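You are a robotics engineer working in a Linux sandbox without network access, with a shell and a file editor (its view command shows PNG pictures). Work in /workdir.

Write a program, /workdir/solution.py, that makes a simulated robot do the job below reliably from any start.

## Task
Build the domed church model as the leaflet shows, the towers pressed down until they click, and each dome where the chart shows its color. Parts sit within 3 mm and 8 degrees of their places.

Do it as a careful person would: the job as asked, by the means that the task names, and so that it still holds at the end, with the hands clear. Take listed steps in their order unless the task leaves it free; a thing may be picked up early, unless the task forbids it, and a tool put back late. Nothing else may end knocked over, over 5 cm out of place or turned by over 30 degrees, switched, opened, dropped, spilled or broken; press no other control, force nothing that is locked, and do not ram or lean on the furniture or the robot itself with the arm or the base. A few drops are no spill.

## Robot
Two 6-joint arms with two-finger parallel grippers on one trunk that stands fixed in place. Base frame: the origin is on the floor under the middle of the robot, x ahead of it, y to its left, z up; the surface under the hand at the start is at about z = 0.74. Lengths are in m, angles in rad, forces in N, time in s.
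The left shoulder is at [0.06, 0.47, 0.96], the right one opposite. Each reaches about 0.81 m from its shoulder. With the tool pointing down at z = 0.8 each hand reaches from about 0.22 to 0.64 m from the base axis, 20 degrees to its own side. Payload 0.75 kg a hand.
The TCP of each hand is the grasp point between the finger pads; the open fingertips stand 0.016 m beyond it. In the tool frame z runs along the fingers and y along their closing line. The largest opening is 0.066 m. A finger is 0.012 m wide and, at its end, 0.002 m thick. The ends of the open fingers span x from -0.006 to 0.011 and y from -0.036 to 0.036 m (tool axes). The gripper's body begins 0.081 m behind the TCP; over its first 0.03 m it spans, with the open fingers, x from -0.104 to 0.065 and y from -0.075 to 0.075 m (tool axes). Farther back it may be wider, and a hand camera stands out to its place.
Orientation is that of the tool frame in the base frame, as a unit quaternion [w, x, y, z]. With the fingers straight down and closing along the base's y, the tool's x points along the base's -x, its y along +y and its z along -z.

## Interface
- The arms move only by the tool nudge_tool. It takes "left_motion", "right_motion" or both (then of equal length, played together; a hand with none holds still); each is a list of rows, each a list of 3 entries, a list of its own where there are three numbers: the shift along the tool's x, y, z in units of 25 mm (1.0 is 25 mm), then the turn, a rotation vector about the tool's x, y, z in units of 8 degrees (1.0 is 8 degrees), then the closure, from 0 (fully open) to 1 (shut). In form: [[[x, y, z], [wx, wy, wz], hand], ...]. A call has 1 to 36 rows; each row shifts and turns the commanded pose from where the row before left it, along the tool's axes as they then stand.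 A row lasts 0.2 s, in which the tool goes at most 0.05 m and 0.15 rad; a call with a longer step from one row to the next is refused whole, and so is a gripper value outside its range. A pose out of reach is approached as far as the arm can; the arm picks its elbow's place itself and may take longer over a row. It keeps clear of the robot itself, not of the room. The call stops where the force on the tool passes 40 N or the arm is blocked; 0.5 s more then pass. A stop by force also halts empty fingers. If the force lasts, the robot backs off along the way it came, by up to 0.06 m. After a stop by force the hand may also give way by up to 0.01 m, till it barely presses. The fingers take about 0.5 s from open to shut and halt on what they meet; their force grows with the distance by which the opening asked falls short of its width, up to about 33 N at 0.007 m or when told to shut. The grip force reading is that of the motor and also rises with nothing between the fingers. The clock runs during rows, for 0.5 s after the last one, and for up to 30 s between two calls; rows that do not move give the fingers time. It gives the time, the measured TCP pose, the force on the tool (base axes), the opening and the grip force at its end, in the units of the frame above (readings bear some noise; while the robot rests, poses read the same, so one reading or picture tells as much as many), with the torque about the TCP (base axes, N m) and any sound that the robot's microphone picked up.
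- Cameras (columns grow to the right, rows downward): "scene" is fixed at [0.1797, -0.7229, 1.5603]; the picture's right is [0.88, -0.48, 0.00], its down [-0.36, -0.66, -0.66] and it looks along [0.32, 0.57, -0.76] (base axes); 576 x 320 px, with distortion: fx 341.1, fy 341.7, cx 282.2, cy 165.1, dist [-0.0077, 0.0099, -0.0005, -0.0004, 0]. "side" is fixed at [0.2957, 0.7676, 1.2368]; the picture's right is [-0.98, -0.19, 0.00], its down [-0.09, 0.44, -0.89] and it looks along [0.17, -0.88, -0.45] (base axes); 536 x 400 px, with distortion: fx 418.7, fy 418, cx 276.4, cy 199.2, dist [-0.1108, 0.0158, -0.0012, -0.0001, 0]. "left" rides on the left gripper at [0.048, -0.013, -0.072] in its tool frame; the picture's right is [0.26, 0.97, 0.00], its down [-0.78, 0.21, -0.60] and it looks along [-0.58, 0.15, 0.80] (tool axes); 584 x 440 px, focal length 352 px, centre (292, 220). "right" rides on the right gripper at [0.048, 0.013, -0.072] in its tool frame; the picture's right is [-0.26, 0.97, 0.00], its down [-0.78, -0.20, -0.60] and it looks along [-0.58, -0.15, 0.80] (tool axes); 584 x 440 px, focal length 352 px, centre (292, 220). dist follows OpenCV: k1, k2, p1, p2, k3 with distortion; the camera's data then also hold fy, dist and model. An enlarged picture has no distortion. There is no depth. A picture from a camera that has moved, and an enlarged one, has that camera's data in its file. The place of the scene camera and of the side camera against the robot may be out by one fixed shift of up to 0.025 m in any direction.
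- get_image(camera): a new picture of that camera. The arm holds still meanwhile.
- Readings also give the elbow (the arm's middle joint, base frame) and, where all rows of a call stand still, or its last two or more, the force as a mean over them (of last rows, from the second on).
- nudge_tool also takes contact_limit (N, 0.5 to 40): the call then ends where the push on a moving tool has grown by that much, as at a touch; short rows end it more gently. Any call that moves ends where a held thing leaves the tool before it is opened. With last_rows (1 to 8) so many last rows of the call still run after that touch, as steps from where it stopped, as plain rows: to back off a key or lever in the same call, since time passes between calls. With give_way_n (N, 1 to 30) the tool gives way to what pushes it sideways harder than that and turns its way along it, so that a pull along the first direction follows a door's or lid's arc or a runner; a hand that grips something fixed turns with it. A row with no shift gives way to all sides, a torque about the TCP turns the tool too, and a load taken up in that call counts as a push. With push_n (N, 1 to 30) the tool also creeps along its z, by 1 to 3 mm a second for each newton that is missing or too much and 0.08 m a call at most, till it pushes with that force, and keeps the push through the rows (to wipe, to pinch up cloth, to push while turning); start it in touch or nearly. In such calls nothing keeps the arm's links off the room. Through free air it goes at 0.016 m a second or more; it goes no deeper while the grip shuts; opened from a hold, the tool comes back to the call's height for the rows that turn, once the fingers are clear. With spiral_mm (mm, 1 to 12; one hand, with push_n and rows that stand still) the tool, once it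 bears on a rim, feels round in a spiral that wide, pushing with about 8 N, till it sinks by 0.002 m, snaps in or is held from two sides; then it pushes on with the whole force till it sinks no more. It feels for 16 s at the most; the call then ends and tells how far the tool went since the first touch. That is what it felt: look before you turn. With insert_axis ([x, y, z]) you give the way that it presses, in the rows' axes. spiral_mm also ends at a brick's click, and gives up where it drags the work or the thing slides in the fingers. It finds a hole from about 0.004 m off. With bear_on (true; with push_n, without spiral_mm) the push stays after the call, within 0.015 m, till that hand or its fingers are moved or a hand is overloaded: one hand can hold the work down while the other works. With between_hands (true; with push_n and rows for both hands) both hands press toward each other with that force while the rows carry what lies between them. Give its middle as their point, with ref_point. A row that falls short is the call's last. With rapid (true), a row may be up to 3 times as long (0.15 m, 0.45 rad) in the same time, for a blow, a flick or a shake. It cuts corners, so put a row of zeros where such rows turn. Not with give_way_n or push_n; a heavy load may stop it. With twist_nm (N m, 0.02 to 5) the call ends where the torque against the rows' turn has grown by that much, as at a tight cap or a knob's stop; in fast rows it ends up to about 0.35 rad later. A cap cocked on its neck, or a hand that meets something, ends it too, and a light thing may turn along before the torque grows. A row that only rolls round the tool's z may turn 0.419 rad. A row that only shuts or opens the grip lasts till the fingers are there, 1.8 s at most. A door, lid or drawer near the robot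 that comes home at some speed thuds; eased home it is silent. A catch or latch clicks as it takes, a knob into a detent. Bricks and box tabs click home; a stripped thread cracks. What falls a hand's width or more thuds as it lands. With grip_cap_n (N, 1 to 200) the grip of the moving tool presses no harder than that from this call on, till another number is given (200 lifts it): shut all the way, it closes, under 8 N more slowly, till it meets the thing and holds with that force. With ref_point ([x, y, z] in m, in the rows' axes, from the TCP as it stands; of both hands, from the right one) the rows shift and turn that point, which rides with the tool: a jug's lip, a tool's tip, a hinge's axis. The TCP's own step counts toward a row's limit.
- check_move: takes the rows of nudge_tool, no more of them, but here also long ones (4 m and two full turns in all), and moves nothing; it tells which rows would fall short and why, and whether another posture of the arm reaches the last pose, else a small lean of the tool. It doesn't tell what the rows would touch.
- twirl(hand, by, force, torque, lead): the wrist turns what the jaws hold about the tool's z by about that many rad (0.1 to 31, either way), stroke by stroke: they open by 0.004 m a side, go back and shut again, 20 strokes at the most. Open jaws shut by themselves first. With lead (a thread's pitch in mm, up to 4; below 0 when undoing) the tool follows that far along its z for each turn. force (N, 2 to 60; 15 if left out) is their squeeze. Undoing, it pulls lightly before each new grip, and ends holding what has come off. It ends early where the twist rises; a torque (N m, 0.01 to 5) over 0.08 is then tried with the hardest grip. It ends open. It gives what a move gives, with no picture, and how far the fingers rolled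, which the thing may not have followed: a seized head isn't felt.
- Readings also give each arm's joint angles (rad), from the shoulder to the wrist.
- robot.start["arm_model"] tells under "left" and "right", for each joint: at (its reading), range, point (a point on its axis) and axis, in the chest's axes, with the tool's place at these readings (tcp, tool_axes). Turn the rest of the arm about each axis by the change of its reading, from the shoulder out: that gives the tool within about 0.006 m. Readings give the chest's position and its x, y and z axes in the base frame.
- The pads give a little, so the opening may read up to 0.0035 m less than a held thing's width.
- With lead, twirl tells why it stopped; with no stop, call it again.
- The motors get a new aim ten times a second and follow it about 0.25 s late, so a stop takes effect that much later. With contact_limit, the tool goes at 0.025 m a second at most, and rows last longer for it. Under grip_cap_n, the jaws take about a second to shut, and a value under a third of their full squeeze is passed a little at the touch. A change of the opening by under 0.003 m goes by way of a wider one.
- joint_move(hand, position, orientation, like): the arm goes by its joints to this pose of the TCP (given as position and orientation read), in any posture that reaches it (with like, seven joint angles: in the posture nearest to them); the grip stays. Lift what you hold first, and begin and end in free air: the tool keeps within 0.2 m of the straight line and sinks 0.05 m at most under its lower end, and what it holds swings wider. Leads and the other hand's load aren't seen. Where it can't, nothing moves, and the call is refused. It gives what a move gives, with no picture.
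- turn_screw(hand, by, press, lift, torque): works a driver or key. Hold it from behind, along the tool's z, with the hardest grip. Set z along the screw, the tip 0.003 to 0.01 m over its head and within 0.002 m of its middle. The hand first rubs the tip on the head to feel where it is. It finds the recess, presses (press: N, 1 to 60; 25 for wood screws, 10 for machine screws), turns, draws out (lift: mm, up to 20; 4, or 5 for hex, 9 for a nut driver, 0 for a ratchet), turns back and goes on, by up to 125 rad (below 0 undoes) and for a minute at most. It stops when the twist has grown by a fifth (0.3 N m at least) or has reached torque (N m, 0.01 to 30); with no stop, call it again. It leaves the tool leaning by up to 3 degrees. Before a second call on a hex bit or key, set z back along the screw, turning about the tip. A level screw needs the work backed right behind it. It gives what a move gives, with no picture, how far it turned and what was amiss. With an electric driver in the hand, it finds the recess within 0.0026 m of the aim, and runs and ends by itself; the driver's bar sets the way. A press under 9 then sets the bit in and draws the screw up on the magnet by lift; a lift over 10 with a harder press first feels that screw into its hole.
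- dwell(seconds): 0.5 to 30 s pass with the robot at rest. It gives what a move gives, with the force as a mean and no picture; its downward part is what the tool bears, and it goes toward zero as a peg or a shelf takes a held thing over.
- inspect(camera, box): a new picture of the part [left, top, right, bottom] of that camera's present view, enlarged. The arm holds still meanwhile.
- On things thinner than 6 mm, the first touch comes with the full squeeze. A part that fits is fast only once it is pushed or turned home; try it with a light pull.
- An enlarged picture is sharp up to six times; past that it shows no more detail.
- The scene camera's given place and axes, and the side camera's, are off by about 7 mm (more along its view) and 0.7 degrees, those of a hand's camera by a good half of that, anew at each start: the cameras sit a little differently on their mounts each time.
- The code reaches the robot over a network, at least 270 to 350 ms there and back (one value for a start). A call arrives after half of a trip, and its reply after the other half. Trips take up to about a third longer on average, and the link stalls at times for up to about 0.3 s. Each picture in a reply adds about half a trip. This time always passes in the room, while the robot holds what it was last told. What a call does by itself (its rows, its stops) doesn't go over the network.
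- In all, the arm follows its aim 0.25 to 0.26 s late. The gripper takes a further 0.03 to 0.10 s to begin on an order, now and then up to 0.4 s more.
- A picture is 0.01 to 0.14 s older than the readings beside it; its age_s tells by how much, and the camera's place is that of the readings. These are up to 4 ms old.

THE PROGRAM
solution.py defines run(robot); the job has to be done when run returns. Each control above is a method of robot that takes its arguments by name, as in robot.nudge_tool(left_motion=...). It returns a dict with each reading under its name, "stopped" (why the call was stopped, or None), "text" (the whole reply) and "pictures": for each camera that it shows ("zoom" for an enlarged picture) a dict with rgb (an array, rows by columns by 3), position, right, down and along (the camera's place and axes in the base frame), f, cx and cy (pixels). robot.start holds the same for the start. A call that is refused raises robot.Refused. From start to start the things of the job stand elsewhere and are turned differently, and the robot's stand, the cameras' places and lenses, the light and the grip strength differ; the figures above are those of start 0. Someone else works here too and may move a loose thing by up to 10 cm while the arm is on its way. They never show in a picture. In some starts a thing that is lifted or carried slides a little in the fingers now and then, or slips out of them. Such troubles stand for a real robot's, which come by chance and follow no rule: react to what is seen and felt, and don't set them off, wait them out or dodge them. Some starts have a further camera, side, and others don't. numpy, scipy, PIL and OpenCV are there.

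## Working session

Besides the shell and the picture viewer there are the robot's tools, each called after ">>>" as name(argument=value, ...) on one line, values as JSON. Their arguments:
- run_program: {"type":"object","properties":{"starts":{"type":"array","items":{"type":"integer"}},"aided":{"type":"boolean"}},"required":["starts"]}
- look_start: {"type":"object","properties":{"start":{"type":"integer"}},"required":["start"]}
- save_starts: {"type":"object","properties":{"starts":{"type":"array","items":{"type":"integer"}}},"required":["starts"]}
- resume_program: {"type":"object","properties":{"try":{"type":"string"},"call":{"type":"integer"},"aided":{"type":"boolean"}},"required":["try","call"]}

Start 0 reads:
t: 0.0
left_position: [0.3167, 0.1571, 1.0566]
left_orientation: [-0.004, 0.002, 1.0, 0.006]
left_ft_force: [0.3, 0.5, 0.1]
left_ft_torque: [0.03, 0.03, 0.02]
left_width: 0.0661
left_grip_force: 0.0
left_joint angles: [0.883, 0.166, 0.0, 1.372, 0.0, 1.621, 0.88]
left_elbow: [0.1282, 0.3858, 1.2466]
right_position: [0.2621, -0.1217, 1.0761]
right_orientation: [-0.003, -0.002, 1.0, -0.006]
right_ft_force: [-0.2, -0.3, -0.4]
right_ft_torque: [0.0, 0.05, -0.01]
right_width: 0.0661
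right_grip_force: 0.0
right_joint angles: [1.045, 0.161, 0.0, 1.311, 0.0, 1.684, 1.04]
right_elbow: [0.1139, -0.3762, 1.2477]
chest position: [-0.0001, 0.0, 0.9599]
chest axes: [[1.0, 0.0, 0.0], [0.0, 1.0, 0.0], [0.0, 0.0, 1.0]]
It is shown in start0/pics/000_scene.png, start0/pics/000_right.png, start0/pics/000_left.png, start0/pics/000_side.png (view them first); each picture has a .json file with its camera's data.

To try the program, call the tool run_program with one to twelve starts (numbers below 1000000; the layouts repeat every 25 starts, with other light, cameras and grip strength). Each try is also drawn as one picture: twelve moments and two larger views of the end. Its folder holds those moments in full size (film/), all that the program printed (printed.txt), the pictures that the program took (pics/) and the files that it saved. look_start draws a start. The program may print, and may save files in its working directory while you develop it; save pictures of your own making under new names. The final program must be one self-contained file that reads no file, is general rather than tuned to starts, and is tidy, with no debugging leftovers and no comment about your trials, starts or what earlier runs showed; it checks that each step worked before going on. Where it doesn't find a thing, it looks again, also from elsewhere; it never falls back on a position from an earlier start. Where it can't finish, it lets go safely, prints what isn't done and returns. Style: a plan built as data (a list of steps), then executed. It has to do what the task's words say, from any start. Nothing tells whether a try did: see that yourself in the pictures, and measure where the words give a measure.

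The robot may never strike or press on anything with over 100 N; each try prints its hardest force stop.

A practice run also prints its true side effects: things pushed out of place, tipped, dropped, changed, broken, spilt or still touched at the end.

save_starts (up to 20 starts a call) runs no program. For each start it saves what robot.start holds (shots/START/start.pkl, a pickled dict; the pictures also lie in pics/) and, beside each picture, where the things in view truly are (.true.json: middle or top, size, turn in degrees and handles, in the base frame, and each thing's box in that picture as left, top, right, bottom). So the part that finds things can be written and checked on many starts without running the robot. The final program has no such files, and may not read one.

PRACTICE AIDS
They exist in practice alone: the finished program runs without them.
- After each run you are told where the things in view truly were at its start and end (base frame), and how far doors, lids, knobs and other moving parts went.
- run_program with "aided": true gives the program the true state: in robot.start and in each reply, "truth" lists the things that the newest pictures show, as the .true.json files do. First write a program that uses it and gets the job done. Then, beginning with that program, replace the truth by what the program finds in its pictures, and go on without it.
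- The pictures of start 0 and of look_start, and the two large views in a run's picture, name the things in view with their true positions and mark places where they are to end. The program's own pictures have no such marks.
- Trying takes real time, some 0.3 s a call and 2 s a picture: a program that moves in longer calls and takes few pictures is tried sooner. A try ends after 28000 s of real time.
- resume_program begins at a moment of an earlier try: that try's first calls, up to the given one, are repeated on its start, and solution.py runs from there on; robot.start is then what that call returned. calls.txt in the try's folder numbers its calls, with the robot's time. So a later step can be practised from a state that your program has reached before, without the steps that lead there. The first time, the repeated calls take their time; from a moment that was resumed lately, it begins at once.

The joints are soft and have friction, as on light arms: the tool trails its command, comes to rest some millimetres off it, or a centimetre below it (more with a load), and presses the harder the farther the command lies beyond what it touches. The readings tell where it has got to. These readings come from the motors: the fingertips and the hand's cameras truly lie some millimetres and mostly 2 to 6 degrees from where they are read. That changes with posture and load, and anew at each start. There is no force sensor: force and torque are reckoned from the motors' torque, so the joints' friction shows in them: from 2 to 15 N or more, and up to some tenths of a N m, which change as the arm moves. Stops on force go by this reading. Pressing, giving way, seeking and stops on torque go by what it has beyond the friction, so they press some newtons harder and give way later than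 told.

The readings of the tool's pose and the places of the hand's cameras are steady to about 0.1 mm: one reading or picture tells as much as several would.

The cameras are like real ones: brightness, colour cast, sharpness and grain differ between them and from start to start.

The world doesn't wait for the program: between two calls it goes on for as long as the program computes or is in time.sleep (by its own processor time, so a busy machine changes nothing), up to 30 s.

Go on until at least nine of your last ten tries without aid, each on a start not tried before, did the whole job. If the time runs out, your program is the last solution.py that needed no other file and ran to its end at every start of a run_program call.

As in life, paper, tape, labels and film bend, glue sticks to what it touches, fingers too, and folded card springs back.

```bash
cd /workdir; ls -laR . | head -60; nproc; free -g; python3 -c "import numpy, scipy, cv2, PIL; print(numpy.__version__, scipy.__version__, cv2.__version__, PIL.__version__)"; python3 --version
```

```text
.:
total 16
drwxr-xr-x  4 agent agent 4096 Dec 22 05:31 .
drwxr-xr-x 22 root  root  4096 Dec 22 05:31 ..
drwxr-xr-x  2 agent agent 4096 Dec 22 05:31 pics
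drwxr-xr-x  3 agent agent 4096 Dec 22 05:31 start0

./pics:
total 8
drwxr-xr-x 2 agent agent 4096 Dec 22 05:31 .
drwxr-xr-x 4 agent agent 4096 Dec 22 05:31 ..

./start0:
total 12
drwxr-xr-x 3 agent agent 4096 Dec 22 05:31 .
drwxr-xr-x 4 agent agent 4096 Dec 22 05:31 ..
drwxr-xr-x 2 agent agent 4096 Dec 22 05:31 pics

./start0/pics:
total 1296
drwxr-xr-x 2 agent agent   4096 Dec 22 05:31 .
drwxr-xr-x 3 agent agent   4096 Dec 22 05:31 ..
-rw-r--r-- 1 agent agent    197 Jan  1  1970 000_left.json
-rw-r--r-- 1 agent agent 341904 Jan  1  1970 000_left.png
-rw-r--r-- 1 agent agent    198 Jan  1  1970 000_right.json
-rw-r--r-- 1 agent agent 361799 Jan  1  1970 000_right.png
-rw-r--r-- 1 agent agent    277 Jan  1  1970 000_scene.json
-rw-r--r-- 1 agent agent 274101 Jan  1  1970 000_scene.png
-rw-r--r-- 1 agent agent    277 Jan  1  1970 000_side.json
-rw-r--r-- 1 agent agent 317650 Jan  1  1970 000_side.png
2
               total        used        free      shared  buff/cache   available
Mem:               3           0           3           0           0           3
Swap:              0           0           0
2.3.5 1.16.1 4.12.0 12.3.0
Python 3.13.15
```

View /workdir/start0/pics/000_scene.png

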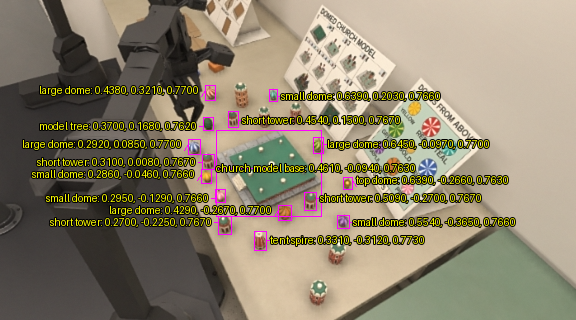

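View /workdir/start0/pics/000_right.png

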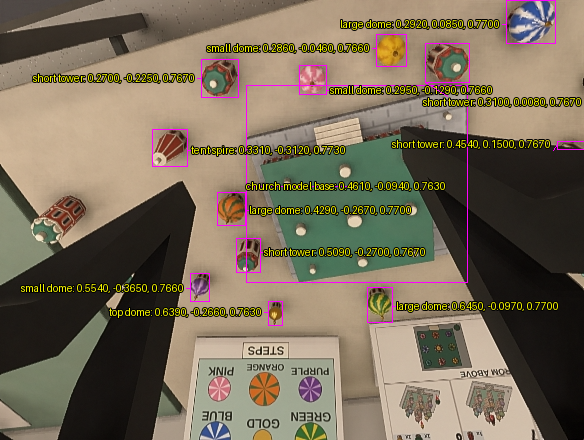

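View /workdir/start0/pics/000_left.png

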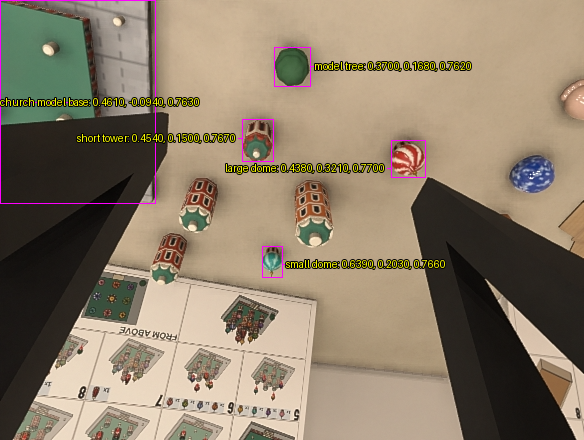

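View /workdir/start0/pics/000_side.png

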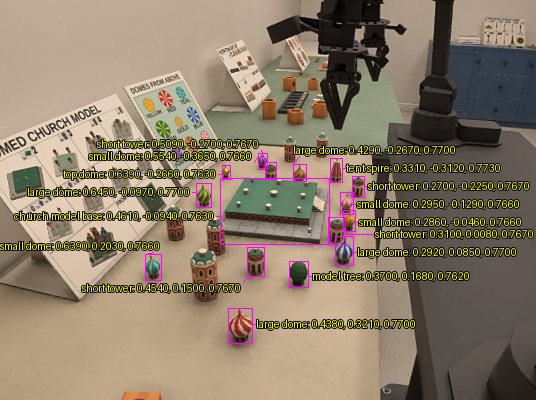

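>>> save_starts(starts=[0,1,2,3,4,5,6,7,8,9,10,11,12,13,14,15,16,17,18,19])

```text
shots/0: start.pkl, pics/000_scene.true.json, pics/000_right.true.json, pics/000_left.true.json, pics/000_side.true.json
shots/1: start.pkl, pics/000_scene.true.json, pics/000_right.true.json, pics/000_left.true.json, pics/000_side.true.json
shots/2: start.pkl, pics/000_scene.true.json, pics/000_right.true.json, pics/000_left.true.json, pics/000_side.true.json
shots/3: start.pkl, pics/000_scene.true.json, pics/000_right.true.json, pics/000_left.true.json, pics/000_side.true.json
shots/4: start.pkl, pics/000_scene.true.json, pics/000_right.true.json, pics/000_left.true.json, pics/000_side.true.json
shots/5: start.pkl, pics/000_scene.true.json, pics/000_right.true.json, pics/000_left.true.json, pics/000_side.true.json
shots/6: start.pkl, pics/000_scene.true.json, pics/000_right.true.json, pics/000_left.true.json, pics/000_side.true.json
shots/7: start.pkl, pics/000_scene.true.json, pics/000_right.true.json, pics/000_left.true.json, pics/000_side.true.json
shots/8: start.pkl, pics/000_scene.true.json, pics/000_right.true.json, pics/000_left.true.json, pics/000_side.true.json
shots/9: start.pkl, pics/000_scene.true.json, pics/000_right.true.json, pics/000_left.true.json, pics/000_side.true.json
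shots/10: start.pkl, pics/000_scene.true.json, pics/000_right.true.json, pics/000_left.true.json, pics/000_side.true.json
shots/11: start.pkl, pics/000_scene.true.json, pics/000_right.true.json, pics/000_left.true.json, pics/000_side.true.json
shots/12: start.pkl, pics/000_scene.true.json, pics/000_right.true.json, pics/000_left.true.json, pics/000_side.true.json
shots/13: start.pkl, pics/000_scene.true.json, pics/000_right.true.json, pics/000_left.true.json, pics/000_side.true.json
shots/14: start.pkl, pics/000_scene.true.json, pics/000_right.true.json, pics/000_left.true.json, pics/000_side.true.json
shots/15: start.pkl, pics/000_scene.true.json, pics/000_right.true.json, pics/000_left.true.json, pics/000_side.true.json
shots/16: start.pkl, pics/000_scene.true.json, pics/000_right.true.json, pics/000_left.true.json, pics/000_side.true.json
shots/17: start.pkl, pics/000_scene.true.json, pics/000_right.true.json, pics/000_left.true.json, pics/000_side.true.json
shots/18: start.pkl, pics/000_scene.true.json, pics/000_right.true.json, pics/000_left.true.json, pics/000_side.true.json
shots/19: start.pkl, pics/000_scene.true.json, pics/000_right.true.json, pics/000_left.true.json, pics/000_side.true.json
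```

```bash
cd /workdir; cat start0/pics/*.json; echo; ls -R shots | head -40; ls pics | head; pip list 2>/dev/null
```

```text
{"position": [0.2693, 0.1445, 1.128], "right": [-0.2549, 0.9669, 0.0148], "down": [0.7805, 0.1966, 0.5935], "along": [0.5709, 0.1628, -0.8047], "f": 351.7, "cx": 292.0, "cy": 220.0, "age_s": 0.033}{"position": [0.214, -0.1069, 1.1498], "right": [0.25, 0.9682, -0.0122], "down": [0.7799, -0.1938, 0.5951], "along": [0.5738, -0.1583, -0.8036], "f": 351.7, "cx": 292.0, "cy": 220.0, "age_s": 0.033}{"position": [0.1797, -0.7229, 1.5603], "right": [0.877, -0.4805, 0.0], "down": [-0.3629, -0.6623, -0.6555], "along": [0.315, 0.5749, -0.7552], "f": 341.1, "cx": 282.2, "cy": 165.1, "fy": 341.7, "dist": [-0.0077, 0.0099, -0.0005, -0.0004, 0], "model": "radial", "age_s": 0.046}{"position": [0.2957, 0.7676, 1.2368], "right": [-0.9821, -0.1884, 0.0], "down": [-0.0854, 0.4449, -0.8915], "along": [0.168, -0.8756, -0.453], "f": 418.7, "cx": 276.4, "cy": 199.2, "fy": 418.0, "dist": [-0.1108, 0.0158, -0.0012, -0.0001, 0], "model": "radial", "age_s": 0.041}
shots:
0
1
10
11
12
13
14
15
16
17
18
19
2
3
4
5
6
7
8
9

shots/0:
pics
start.pkl

shots/0/pics:
000_left.json
000_left.png
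000_left.true.json
000_right.json
000_right.png
000_right.true.json
000_scene.json
000_scene.png
000_scene.true.json
000_side.json
000_side.png
000_side.true.json
```

>>> save_starts(starts=[20,21,22,23,24,25,26,27,28,29,30,31,32,33,34,35,36,37,38,39])

```text
shots/20: start.pkl, pics/000_scene.true.json, pics/000_right.true.json, pics/000_left.true.json, pics/000_side.true.json
shots/21: start.pkl, pics/000_scene.true.json, pics/000_right.true.json, pics/000_left.true.json, pics/000_side.true.json
shots/22: start.pkl, pics/000_scene.true.json, pics/000_right.true.json, pics/000_left.true.json, pics/000_side.true.json
shots/23: start.pkl, pics/000_scene.true.json, pics/000_right.true.json, pics/000_left.true.json, pics/000_side.true.json
shots/24: start.pkl, pics/000_scene.true.json, pics/000_right.true.json, pics/000_left.true.json, pics/000_side.true.json
shots/25: start.pkl, pics/000_scene.true.json, pics/000_right.true.json, pics/000_left.true.json, pics/000_side.true.json
shots/26: start.pkl, pics/000_scene.true.json, pics/000_right.true.json, pics/000_left.true.json, pics/000_side.true.json
shots/27: start.pkl, pics/000_scene.true.json, pics/000_right.true.json, pics/000_left.true.json, pics/000_side.true.json
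shots/28: start.pkl, pics/000_scene.true.json, pics/000_right.true.json, pics/000_left.true.json, pics/000_side.true.json
shots/29: start.pkl, pics/000_scene.true.json, pics/000_right.true.json, pics/000_left.true.json, pics/000_side.true.json
shots/30: start.pkl, pics/000_scene.true.json, pics/000_right.true.json, pics/000_left.true.json, pics/000_side.true.json
shots/31: start.pkl, pics/000_scene.true.json, pics/000_right.true.json, pics/000_left.true.json, pics/000_side.true.json
shots/32: start.pkl, pics/000_scene.true.json, pics/000_right.true.json, pics/000_left.true.json, pics/000_side.true.json
shots/33: start.pkl, pics/000_scene.true.json, pics/000_right.true.json, pics/000_left.true.json, pics/000_side.true.json
shots/34: start.pkl, pics/000_scene.true.json, pics/000_right.true.json, pics/000_left.true.json, pics/000_side.true.json
shots/35: start.pkl, pics/000_scene.true.json, pics/000_right.true.json, pics/000_left.true.json, pics/000_side.true.json
shots/36: start.pkl, pics/000_scene.true.json, pics/000_right.true.json, pics/000_left.true.json, pics/000_side.true.json
shots/37: start.pkl, pics/000_scene.true.json, pics/000_right.true.json, pics/000_left.true.json, pics/000_side.true.json
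shots/38: start.pkl, pics/000_scene.true.json, pics/000_right.true.json, pics/000_left.true.json, pics/000_side.true.json
shots/39: start.pkl, pics/000_scene.true.json, pics/000_right.true.json, pics/000_left.true.json, pics/000_side.true.json
```

```bash
cd /workdir; cat shots/0/pics/000_scene.true.json; echo; python3 -c "
import pickle
s=pickle.load(open('shots/0/start.pkl','rb'))
for k,v in s.items():
    if k=='pictures':
        for c,p in v.items(): print(c,{a:(b.shape if a=='rgb' else b) for a,b in p.items()})
    else: print(k,':',v)
"
```

```text
{"time_s": 0.0, "things": [{"name": "church model base", "centre": [0.461, -0.094, 0.763], "size": [0.255, 0.233, 0.046], "yaw": -90.0, "tilt": 0, "foot_top_z": [0.74, 0.786], "box": [216, 130, 321, 216]}, {"name": "small dome", "centre": [0.286, -0.046, 0.766], "size": [0.029, 0.029, 0.052], "yaw": 122.0, "tilt": 0, "foot_top_z": [0.74, 0.792], "box": [201, 169, 211, 183]}, {"name": "small dome", "centre": [0.639, 0.203, 0.766], "size": [0.029, 0.029, 0.052], "yaw": 116.0, "tilt": 0, "foot_top_z": [0.74, 0.792], "box": [269, 89, 277, 101]}, {"name": "small dome", "centre": [0.554, -0.365, 0.766], "size": [0.029, 0.029, 0.052], "yaw": 155.0, "tilt": 0, "foot_top_z": [0.74, 0.792], "box": [337, 215, 349, 228]}, {"name": "small dome", "centre": [0.295, -0.129, 0.766], "size": [0.029, 0.029, 0.052], "yaw": 76.0, "tilt": 0, "foot_top_z": [0.74, 0.792], "box": [215, 189, 225, 202]}, {"name": "large dome", "centre": [0.438, 0.321, 0.77], "size": [0.036, 0.036, 0.06], "yaw": 10.0, "tilt": 0, "foot_top_z": [0.74, 0.8], "box": [205, 85, 215, 100]}, {"name": "large dome", "centre": [0.645, -0.097, 0.77], "size": [0.036, 0.036, 0.06], "yaw": 43.0, "tilt": 0, "foot_top_z": [0.74, 0.8], "box": [313, 137, 323, 153]}, {"name": "large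 dome", "centre": [0.292, 0.085, 0.77], "size": [0.036, 0.036, 0.06], "yaw": 83.0, "tilt": 0, "foot_top_z": [0.74, 0.8], "box": [188, 139, 200, 154]}, {"name": "large dome", "centre": [0.429, -0.267, 0.77], "size": [0.036, 0.036, 0.06], "yaw": 4.0, "tilt": 0, "foot_top_z": [0.74, 0.8], "box": [278, 205, 291, 220]}, {"name": "tent spire", "centre": [0.331, -0.312, 0.773], "size": [0.031, 0.031, 0.067], "yaw": -91.0, "tilt": 0, "foot_top_z": [0.74, 0.807], "box": [254, 231, 266, 250]}, {"name": "top dome", "centre": [0.639, -0.266, 0.763], "size": [0.023, 0.023, 0.046], "yaw": -56.0, "tilt": 0, "foot_top_z": [0.74, 0.786], "box": [343, 177, 352, 189]}, {"name": "model tree", "centre": [0.37, 0.168, 0.762], "size": [0.032, 0.032, 0.044], "yaw": 149.0, "tilt": 0, "foot_top_z": [0.74, 0.784], "box": [203, 117, 213, 130]}, {"name": "short tower", "centre": [0.454, 0.15, 0.767], "size": [0.031, 0.031, 0.055], "yaw": 17.0, "tilt": 0, "foot_top_z": [0.74, 0.795], "box": [228, 111, 238, 127]}, {"name": "short tower", "centre": [0.27, -0.225, 0.767], "size": [0.031, 0.031, 0.055], "yaw": 158.0, "tilt": 0, "foot_top_z": [0.74, 0.795], "box": [218, 216, 231, 234]}, {"name": "short tower", "centre": [0.31, 0.008, 0.767], "size": [0.031, 0.031, 0.055], "yaw": -88.0, "tilt": 0, "foot_top_z": [0.74, 0.795], "box": [202, 154, 214, 169]}, {"name": "short tower", "centre": [0.509, -0.27, 0.767], "size": [0.031, 0.031, 0.055], "yaw": 141.0, "tilt": 0, "foot_top_z": [0.74, 0.795], "box": [304, 192, 316, 210]}]}
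stopped : None
text : t: 0.0
left_position: [0.3167, 0.1571, 1.0566]
left_orientation: [-0.004, 0.002, 1.0, 0.006]
left_ft_force: [0.3, 0.5, 0.1]
left_ft_torque: [0.03, 0.03, 0.02]
left_width: 0.0661
left_grip_force: 0.0
left_joint angles: [0.883, 0.166, 0.0, 1.372, 0.0, 1.621, 0.88]
left_elbow: [0.1282, 0.3858, 1.2466]
right_position: [0.2621, -0.1217, 1.0761]
right_orientation: [-0.003, -0.002, 1.0, -0.006]
right_ft_force: [-0.2, -0.3, -0.4]
right_ft_torque: [0.0, 0.05, -0.01]
right_width: 0.0661
right_grip_force: 0.0
right_joint angles: [1.045, 0.161, 0.0, 1.311, 0.0, 1.684, 1.04]
right_elbow: [0.1139, -0.3762, 1.2477]
chest position: [-0.0001, 0.0, 0.9599]
chest axes: [[1.0, 0.0, 0.0], [0.0, 1.0, 0.0], [0.0, 0.0, 1.0]]
t : 0.0
left_position : [0.3167, 0.1571, 1.0566]
left_orientation : [-0.004, 0.002, 1.0, 0.006]
left_ft_force : [0.3, 0.5, 0.1]
left_ft_torque : [0.03, 0.03, 0.02]
left_width : 0.0661
left_grip_force : 0.0
left_joint angles : [0.883, 0.166, 0.0, 1.372, 0.0, 1.621, 0.88]
left_elbow : [0.1282, 0.3858, 1.2466]
right_position : [0.2621, -0.1217, 1.0761]
right_orientation : [-0.003, -0.002, 1.0, -0.006]
right_ft_force : [-0.2, -0.3, -0.4]
right_ft_torque : [0.0, 0.05, -0.01]
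right_width : 0.0661
right_grip_force : 0.0
right_joint angles : [1.045, 0.161, 0.0, 1.311, 0.0, 1.684, 1.04]
right_elbow : [0.1139, -0.3762, 1.2477]
chest position : [-0.0001, 0.0, 0.9599]
chest axes : [[1.0, 0.0, 0.0], [0.0, 1.0, 0.0], [0.0, 0.0, 1.0]]
scene {'position': array([ 0.1797, -0.7229,  1.5603]), 'right': array([ 0.877 , -0.4805,  0.    ]), 'down': array([-0.3629, -0.6623, -0.6555]), 'along': array([ 0.315 ,  0.5749, -0.7552]), 'f': 341.1, 'cx': 282.2, 'cy': 165.1, 'fy': 341.7, 'dist': array([-0.0077,  0.0099, -0.0005, -0.0004,  0.    ]), 'model': 'radial', 'age_s': 0.046, 'rgb': (320, 576, 3)}
right {'position': array([ 0.214 , -0.1069,  1.1498]), 'right': array([ 0.25  ,  0.9682, -0.0122]), 'down': array([ 0.7799, -0.1938,  0.5951]), 'along': array([ 0.5738, -0.1583, -0.8036]), 'f': 351.7, 'cx': 292.0, 'cy': 220.0, 'age_s': 0.033, 'rgb': (440, 584, 3)}
left {'position': array([0.2693, 0.1445, 1.128 ]), 'right': array([-0.2549,  0.9669,  0.0148]), 'down': array([0.7805, 0.1966, 0.5935]), 'along': array([ 0.5709,  0.1628, -0.8047]), 'f': 351.7, 'cx': 292.0, 'cy': 220.0, 'age_s': 0.033, 'rgb': (440, 584, 3)}
side {'position': array([0.2957, 0.7676, 1.2368]), 'right': array([-0.9821, -0.1884,  0.    ]), 'down': array([-0.0854,  0.4449, -0.8915]), 'along': array([ 0.168 , -0.8756, -0.453 ]), 'f': 418.7, 'cx': 276.4, 'cy': 199.2, 'fy': 418.0, 'dist': array([-1.108e-01,  1.580e-02, -1.200e-03, -1.000e-04,  0.000e+00]), 'model': 'radial', 'age_s': 0.041, 'rgb': (400, 536, 3)}
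arm_model : {'left': {'at': [0.88401, 0.16546, 0.0, 1.37096, -0.00035, 1.62089, 0.88], 'range': [[-3.05433, 3.05433], [-1.81514, 1.22173], [0.0, 0.0], [0.03491, 3.10669], [-3.05433, 3.05433], [-1.8326, 2.19911], [-3.05433, 3.05433]], 'point': [[0.06, 0.47, -0.048], [0.06, 0.47, 0.0], [0.06, 0.47, 0.0], [0.1286, 0.3864, 0.2861], [0.2553, 0.2318, 0.293], [0.3187, 0.1545, 0.2964], [0.3177, 0.1558, 0.1917]], 'axis': [[0.0, 0.0, -1.0], [0.7733, 0.6341, 0.0], [0.0, 0.0, 0.0], [0.7733, 0.6341, 0.0], [-0.6337, 0.7728, -0.0344], [0.7733, 0.6341, 0.0004], [0.0097, -0.0124, 0.9999]], 'slides': [False, False, False, False, False, False, False], 'tcp': [0.3168, 0.157, 0.0967], 'tool_axes': [[-1.0, 0.0031, 0.0089], [0.0032, 0.9999, 0.0124], [-0.0089, 0.0124, -0.9999]]}, 'right': {'at': [1.0458, 0.16144, 0.0, 1.31057, -0.00017, 1.68389, 1.04057], 'range': [[-3.05433, 3.05433], [-1.81514, 1.22173], [0.0, 0.0], [0.03491, 3.10669], [-3.05433, 3.05433], [-1.8326, 2.19911], [-3.05433, 3.05433]], 'point': [[0.06, -0.47, -0.0481], [0.06, -0.47, 0.0], [0.06, -0.47, 0.0], [0.1136, -0.3774, 0.2865], [0.2134, -0.2052, 0.3063], [0.2633, -0.1191, 0.3161], [0.2625, -0.1204, 0.2114]], 'axis': [[0.0, 0.0, 1.0], [-0.8653, 0.5013, 0.0], [0.0, 0.0, 0.0], [-0.8653, 0.5013, 0.0], [0.4988, 0.8611, 0.0987], [-0.8653, 0.5013, -0.0002], [-0.007, -0.0124, -0.9999]], 'slides': [False, False, False, False, False, False, False], 'tcp': [0.262, -0.1216, 0.1164], 'tool_axes': [[-1.0, -0.0043, 0.0063], [-0.0044, 0.9999, -0.0124], [-0.0062, -0.0124, -0.9999]]}}
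```

```bash
cd /workdir; cat > /tmp/mont.py <<'EOF'
import pickle, numpy as np, cv2, sys, json, os
for g in range(4):
    rows=[]
    for s in range(g*6,g*6+6):
        d=pickle.load(open(f'shots/{s}/start.pkl','rb'))
        ims=[]
        for c in ['scene','right','left']:
            im=d['pictures'][c]['rgb']
            im=cv2.resize(im,(int(im.shape[1]*320/im.shape[0]),320),interpolation=cv2.INTER_AREA)
            ims.append(im)
        r=np.hstack(ims); cv2.putText(r,str(s),(5,25),0,0.9,(255,255,0),2)
        rows.append(r)
    w=max(r.shape[1] for r in rows)
    rows=[np.pad(r,((0,0),(0,w-r.shape[1]),(0,0))) for r in rows]
    cv2.imwrite(f'pics/m{g}.png',np.vstack(rows)[:,:,::-1])
for s in range(40):
    d=pickle.load(open(f'shots/{s}/start.pkl','rb'))
    T={}
    for c in d['pictures']:
        for t in json.load(open(f'shots/{s}/pics/000_{c}.true.json'))['things']:
            T[(t['name'],tuple(t['centre']))]=t
    b=[t for t in T.values() if t['name']=='church model base']
    print(s,list(d['pictures']),[ (c,p['rgb'].shape[:2],round(p['f'])) for c,p in d['pictures'].items()],len(T),b[0]['centre'],b[0]['yaw'],b[0]['size'],b[0]['foot_top_z'], sorted(set(k[0] for k in T)) if s<3 else '')
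EOF
python3 /tmp/mont.py
```

```text
0 ['scene', 'right', 'left', 'side'] [('scene', (320, 576), 341), ('right', (440, 584), 352), ('left', (440, 584), 352), ('side', (400, 536), 419)] 16 [0.461, -0.094, 0.763] -90.0 [0.255, 0.233, 0.046] [0.74, 0.786] ['church model base', 'large dome', 'model tree', 'short tower', 'small dome', 'tent spire', 'top dome']
1 ['scene', 'right', 'left', 'side'] [('scene', (320, 576), 391), ('right', (440, 584), 352), ('left', (440, 584), 352), ('side', (400, 536), 488)] 16 [0.515, -0.129, 0.763] -91.0 [0.255, 0.233, 0.046] [0.74, 0.786] ['church model base', 'large dome', 'model tree', 'short tower', 'small dome', 'tent spire', 'top dome']
2 ['scene', 'right', 'left', 'side'] [('scene', (320, 576), 317), ('right', (440, 584), 352), ('left', (440, 584), 352), ('side', (400, 536), 488)] 16 [0.545, -0.072, 0.763] 93.0 [0.255, 0.233, 0.046] [0.74, 0.786] ['church model base', 'large dome', 'model tree', 'short tower', 'small dome', 'tent spire', 'top dome']
3 ['scene', 'right', 'left', 'side'] [('scene', (320, 576), 380), ('right', (440, 584), 352), ('left', (440, 584), 352), ('side', (400, 536), 488)] 16 [0.514, -0.242, 0.763] 84.0 [0.255, 0.233, 0.046] [0.74, 0.786] 
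4 ['scene', 'right', 'left', 'side'] [('scene', (320, 576), 354), ('right', (440, 584), 352), ('left', (440, 584), 352), ('side', (400, 536), 488)] 16 [0.516, 0.04, 0.763] -90.0 [0.255, 0.233, 0.046] [0.74, 0.786] 
5 ['scene', 'right', 'left', 'side'] [('scene', (320, 576), 417), ('right', (440, 584), 352), ('left', (440, 584), 352), ('side', (400, 536), 488)] 16 [0.53, 0.005, 0.763] -90.0 [0.255, 0.233, 0.046] [0.74, 0.786] 
6 ['scene', 'right', 'left', 'side'] [('scene', (320, 576), 432), ('right', (440, 584), 352), ('left', (440, 584), 352), ('side', (400, 536), 488)] 16 [0.467, -0.161, 0.763] -90.0 [0.255, 0.233, 0.046] [0.74, 0.786] 
7 ['scene', 'right', 'left', 'side'] [('scene', (320, 576), 301), ('right', (440, 584), 352), ('left', (440, 584), 352), ('side', (400, 536), 400)] 16 [0.537, -0.015, 0.763] -1.0 [0.255, 0.233, 0.046] [0.74, 0.786] 
8 ['scene', 'right', 'left', 'side'] [('scene', (320, 576), 337), ('right', (440, 584), 352), ('left', (440, 584), 352), ('side', (400, 536), 488)] 16 [0.474, -0.005, 0.763] -17.0 [0.255, 0.233, 0.046] [0.74, 0.786] 
9 ['scene', 'right', 'left', 'side'] [('scene', (320, 576), 432), ('right', (440, 584), 352), ('left', (440, 584), 352), ('side', (400, 536), 419)] 16 [0.573, -0.011, 0.763] 177.0 [0.255, 0.233, 0.046] [0.74, 0.786] 
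10 ['scene', 'right', 'left', 'side'] [('scene', (320, 576), 334), ('right', (440, 584), 352), ('left', (440, 584), 352), ('side', (400, 536), 408)] 16 [0.517, -0.111, 0.763] -90.0 [0.255, 0.233, 0.046] [0.74, 0.786] 
11 ['scene', 'right', 'left', 'side'] [('scene', (320, 576), 432), ('right', (440, 584), 352), ('left', (440, 584), 352), ('side', (400, 536), 488)] 16 [0.467, -0.061, 0.763] -90.0 [0.255, 0.233, 0.046] [0.74, 0.786] 
12 ['scene', 'right', 'left', 'side'] [('scene', (320, 576), 287), ('right', (440, 584), 352), ('left', (440, 584), 352), ('side', (400, 536), 446)] 16 [0.466, -0.108, 0.763] -84.0 [0.255, 0.233, 0.046] [0.74, 0.786] 
13 ['scene', 'right', 'left', 'side'] [('scene', (320, 576), 432), ('right', (440, 584), 352), ('left', (440, 584), 352), ('side', (400, 536), 468)] 16 [0.467, -0.06, 0.763] -90.0 [0.255, 0.233, 0.046] [0.74, 0.786] 
14 ['scene', 'right', 'left', 'side'] [('scene', (320, 576), 324), ('right', (440, 584), 352), ('left', (440, 584), 352), ('side', (400, 536), 488)] 16 [0.378, -0.168, 0.763] -92.0 [0.255, 0.233, 0.046] [0.74, 0.786] 
15 ['scene', 'right', 'left', 'side'] [('scene', (320, 576), 337), ('right', (440, 584), 352), ('left', (440, 584), 352), ('side', (400, 536), 436)] 16 [0.583, 0.171, 0.763] -89.0 [0.255, 0.233, 0.046] [0.74, 0.786] 
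16 ['scene', 'right', 'left', 'side'] [('scene', (320, 576), 319), ('right', (440, 584), 352), ('left', (440, 584), 352), ('side', (400, 536), 417)] 16 [0.465, -0.07, 0.763] -90.0 [0.255, 0.233, 0.046] [0.74, 0.786] 
17 ['scene', 'right', 'left', 'side'] [('scene', (320, 576), 286), ('right', (440, 584), 352), ('left', (440, 584), 352), ('side', (400, 536), 423)] 16 [0.517, -0.051, 0.763] 93.0 [0.255, 0.233, 0.046] [0.74, 0.786] 
18 ['scene', 'right', 'left', 'side'] [('scene', (320, 576), 331), ('right', (440, 584), 352), ('left', (440, 584), 352), ('side', (400, 536), 488)] 16 [0.51, -0.021, 0.763] 176.0 [0.255, 0.233, 0.046] [0.74, 0.786] 
19 ['scene', 'right', 'left', 'side'] [('scene', (320, 576), 328), ('right', (440, 584), 352), ('left', (440, 584), 352), ('side', (400, 536), 488)] 16 [0.49, -0.032, 0.763] -89.0 [0.255, 0.233, 0.046] [0.74, 0.786] 
20 ['scene', 'right', 'left', 'side'] [('scene', (320, 576), 352), ('right', (440, 584), 352), ('left', (440, 584), 352), ('side', (400, 536), 488)] 16 [0.585, -0.098, 0.763] 91.0 [0.255, 0.233, 0.046] [0.74, 0.786] 
21 ['scene', 'right', 'left', 'side'] [('scene', (320, 576), 432), ('right', (440, 584), 352), ('left', (440, 584), 352), ('side', (400, 536), 488)] 16 [0.517, -0.061, 0.763] -90.0 [0.255, 0.233, 0.046] [0.74, 0.786] 
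22 ['scene', 'right', 'left', 'side'] [('scene', (320, 576), 383), ('right', (440, 584), 352), ('left', (440, 584), 352), ('side', (400, 536), 439)] 16 [0.479, -0.009, 0.763] -87.0 [0.255, 0.233, 0.046] [0.74, 0.786] 
23 ['scene', 'right', 'left', 'side'] [('scene', (320, 576), 317), ('right', (440, 584), 352), ('left', (440, 584), 352), ('side', (400, 536), 488)] 16 [0.467, 0.039, 0.763] -90.0 [0.255, 0.233, 0.046] [0.74, 0.786] 
24 ['scene', 'right', 'left', 'side'] [('scene', (320, 576), 417), ('right', (440, 584), 352), ('left', (440, 584), 352), ('side', (400, 536), 480)] 16 [0.517, -0.061, 0.763] -90.0 [0.255, 0.233, 0.046] [0.74, 0.786] 
25 ['scene', 'right', 'left', 'side'] [('scene', (320, 576), 432), ('right', (440, 584), 352), ('left', (440, 584), 352), ('side', (400, 536), 426)] 16 [0.461, -0.094, 0.763] -90.0 [0.255, 0.233, 0.046] [0.74, 0.786] 
26 ['scene', 'right', 'left', 'side'] [('scene', (320, 576), 432), ('right', (440, 584), 352), ('left', (440, 584), 352), ('side', (400, 536), 481)] 16 [0.515, -0.129, 0.763] -91.0 [0.255, 0.233, 0.046] [0.74, 0.786] 
27 ['scene', 'right', 'left', 'side'] [('scene', (320, 576), 282), ('right', (440, 584), 352), ('left', (440, 584), 352), ('side', (400, 536), 448)] 16 [0.545, -0.072, 0.763] 93.0 [0.255, 0.233, 0.046] [0.74, 0.786] 
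28 ['scene', 'right', 'left', 'side'] [('scene', (320, 576), 376), ('right', (440, 584), 352), ('left', (440, 584), 352), ('side', (400, 536), 467)] 16 [0.514, -0.242, 0.763] 84.0 [0.255, 0.233, 0.046] [0.74, 0.786] 
29 ['scene', 'right', 'left', 'side'] [('scene', (320, 576), 432), ('right', (440, 584), 352), ('left', (440, 584), 352), ('side', (400, 536), 415)] 16 [0.517, 0.039, 0.763] -90.0 [0.255, 0.233, 0.046] [0.74, 0.786] 
30 ['scene', 'right', 'left', 'side'] [('scene', (320, 576), 336), ('right', (440, 584), 352), ('left', (440, 584), 352), ('side', (400, 536), 488)] 16 [0.53, 0.005, 0.763] -90.0 [0.255, 0.233, 0.046] [0.74, 0.786] 
31 ['scene', 'right', 'left', 'side'] [('scene', (320, 576), 432), ('right', (440, 584), 352), ('left', (440, 584), 352), ('side', (400, 536), 471)] 16 [0.467, -0.161, 0.763] -90.0 [0.255, 0.233, 0.046] [0.74, 0.786] 
32 ['scene', 'right', 'left', 'side'] [('scene', (320, 576), 304), ('right', (440, 584), 352), ('left', (440, 584), 352), ('side', (400, 536), 488)] 16 [0.537, -0.015, 0.763] -1.0 [0.255, 0.233, 0.046] [0.74, 0.786] 
33 ['scene', 'right', 'left', 'side'] [('scene', (320, 576), 432), ('right', (440, 584), 352), ('left', (440, 584), 352), ('side', (400, 536), 488)] 16 [0.474, -0.005, 0.763] -17.0 [0.255, 0.233, 0.046] [0.74, 0.786] 
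34 ['scene', 'right', 'left', 'side'] [('scene', (320, 576), 295), ('right', (440, 584), 352), ('left', (440, 584), 352), ('side', (400, 536), 414)] 16 [0.573, -0.011, 0.763] 177.0 [0.255, 0.233, 0.046] [0.74, 0.786] 
35 ['scene', 'right', 'left', 'side'] [('scene', (320, 576), 337), ('right', (440, 584), 352), ('left', (440, 584), 352), ('side', (400, 536), 488)] 16 [0.517, -0.111, 0.763] -90.0 [0.255, 0.233, 0.046] [0.74, 0.786] 
36 ['scene', 'right', 'left', 'side'] [('scene', (320, 576), 328), ('right', (440, 584), 352), ('left', (440, 584), 352), ('side', (400, 536), 488)] 16 [0.467, -0.061, 0.763] -90.0 [0.255, 0.233, 0.046] [0.74, 0.786] 
37 ['scene', 'right', 'left', 'side'] [('scene', (320, 576), 401), ('right', (440, 584), 352), ('left', (440, 584), 352), ('side', (400, 536), 421)] 16 [0.466, -0.108, 0.763] -84.0 [0.255, 0.233, 0.046] [0.74, 0.786] 
38 ['scene', 'right', 'left', 'side'] [('scene', (320, 576), 293), ('right', (440, 584), 352), ('left', (440, 584), 352), ('side', (400, 536), 423)] 16 [0.467, -0.061, 0.763] -90.0 [0.255, 0.233, 0.046] [0.74, 0.786] 
39 ['scene', 'right', 'left', 'side'] [('scene', (320, 576), 432), ('right', (440, 584), 352), ('left', (440, 584), 352), ('side', (400, 536), 488)] 16 [0.378, -0.168, 0.763] -92.0 [0.255, 0.233, 0.046] [0.74, 0.786] 
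```

View /workdir/pics/m0.png

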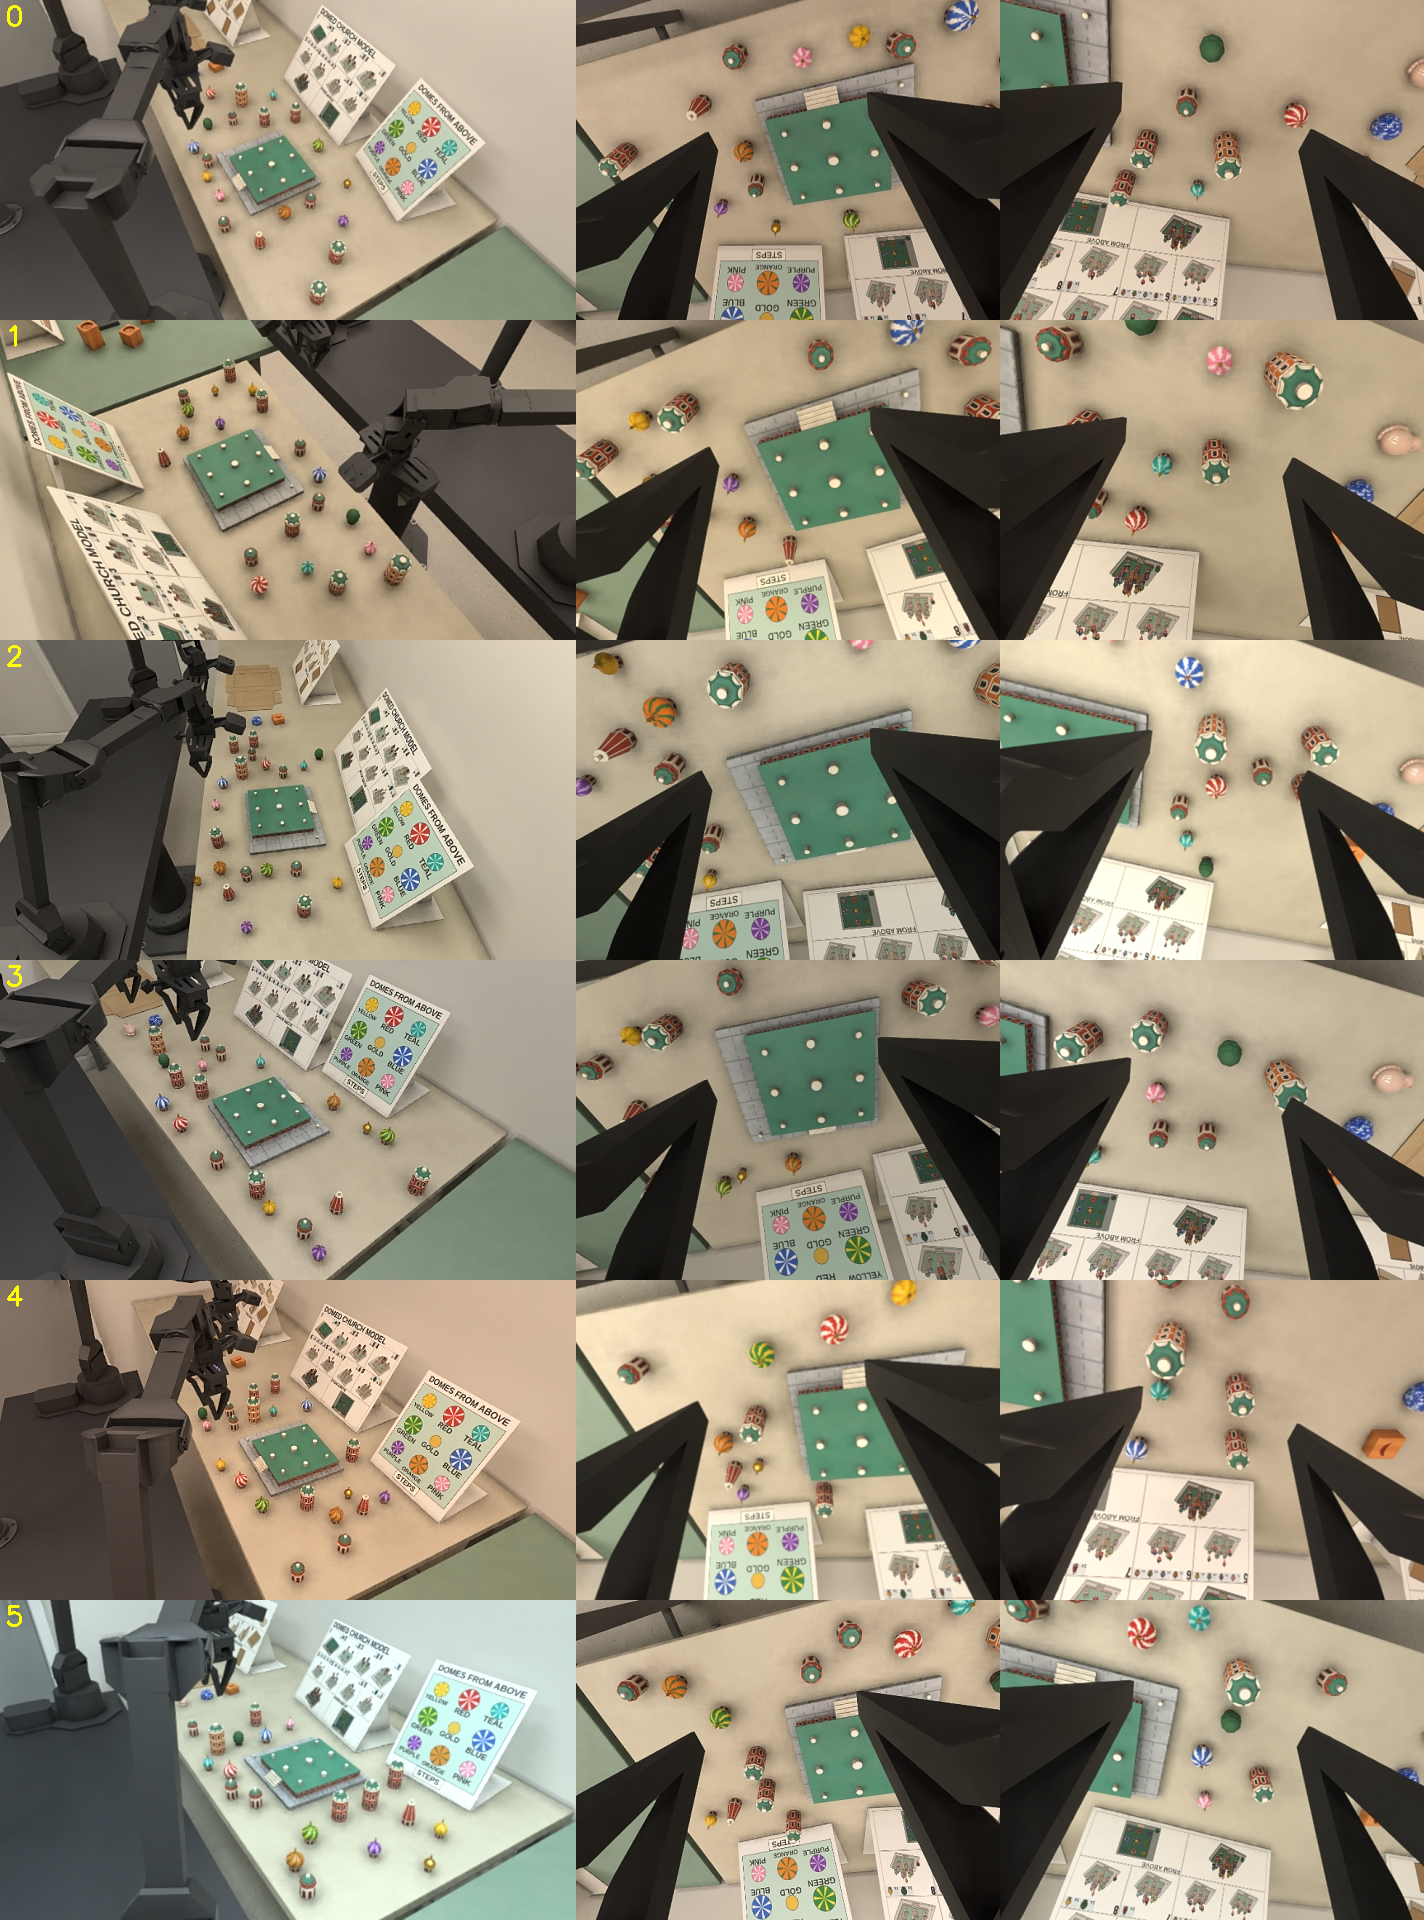

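```bash
cd /workdir; cat > /tmp/mont2.py <<'EOF'
import pickle, numpy as np, cv2, sys, json, os
ims=[]
for s in range(6,25):
    d=pickle.load(open(f'shots/{s}/start.pkl','rb'))
    im=d['pictures']['scene']['rgb'].copy()
    cv2.putText(im,str(s),(5,25),0,0.9,(255,255,0),2)
    ims.append(cv2.resize(im,(480,267),interpolation=cv2.INTER_AREA))
ims.append(ims[0]*0)
cv2.imwrite('pics/m.png',np.vstack([np.hstack(ims[i:i+4]) for i in range(0,20,4)])[:,:,::-1])
EOF
python3 /tmp/mont2.py
cat > solution.py <<'EOF'
import pickle
def run(robot):
    out=[]
    for cam,box in [('scene',[280,0,400,150]),('scene',[350,70,500,225]),('side',[0,85,170,300]),('left',[20,260,320,440]),('right',[370,300,584,440])]:
        r=robot.inspect(camera=cam,box=box)
        print(r['text']); print({k:(v.shape if k=='rgb' else v) for k,v in r['pictures']['zoom'].items()}, list(r['pictures']))
    print(robot.start.get('truth'))
    print([a for a in dir(robot) if not a.startswith('_')])
EOF
```

```text
(no output)
```

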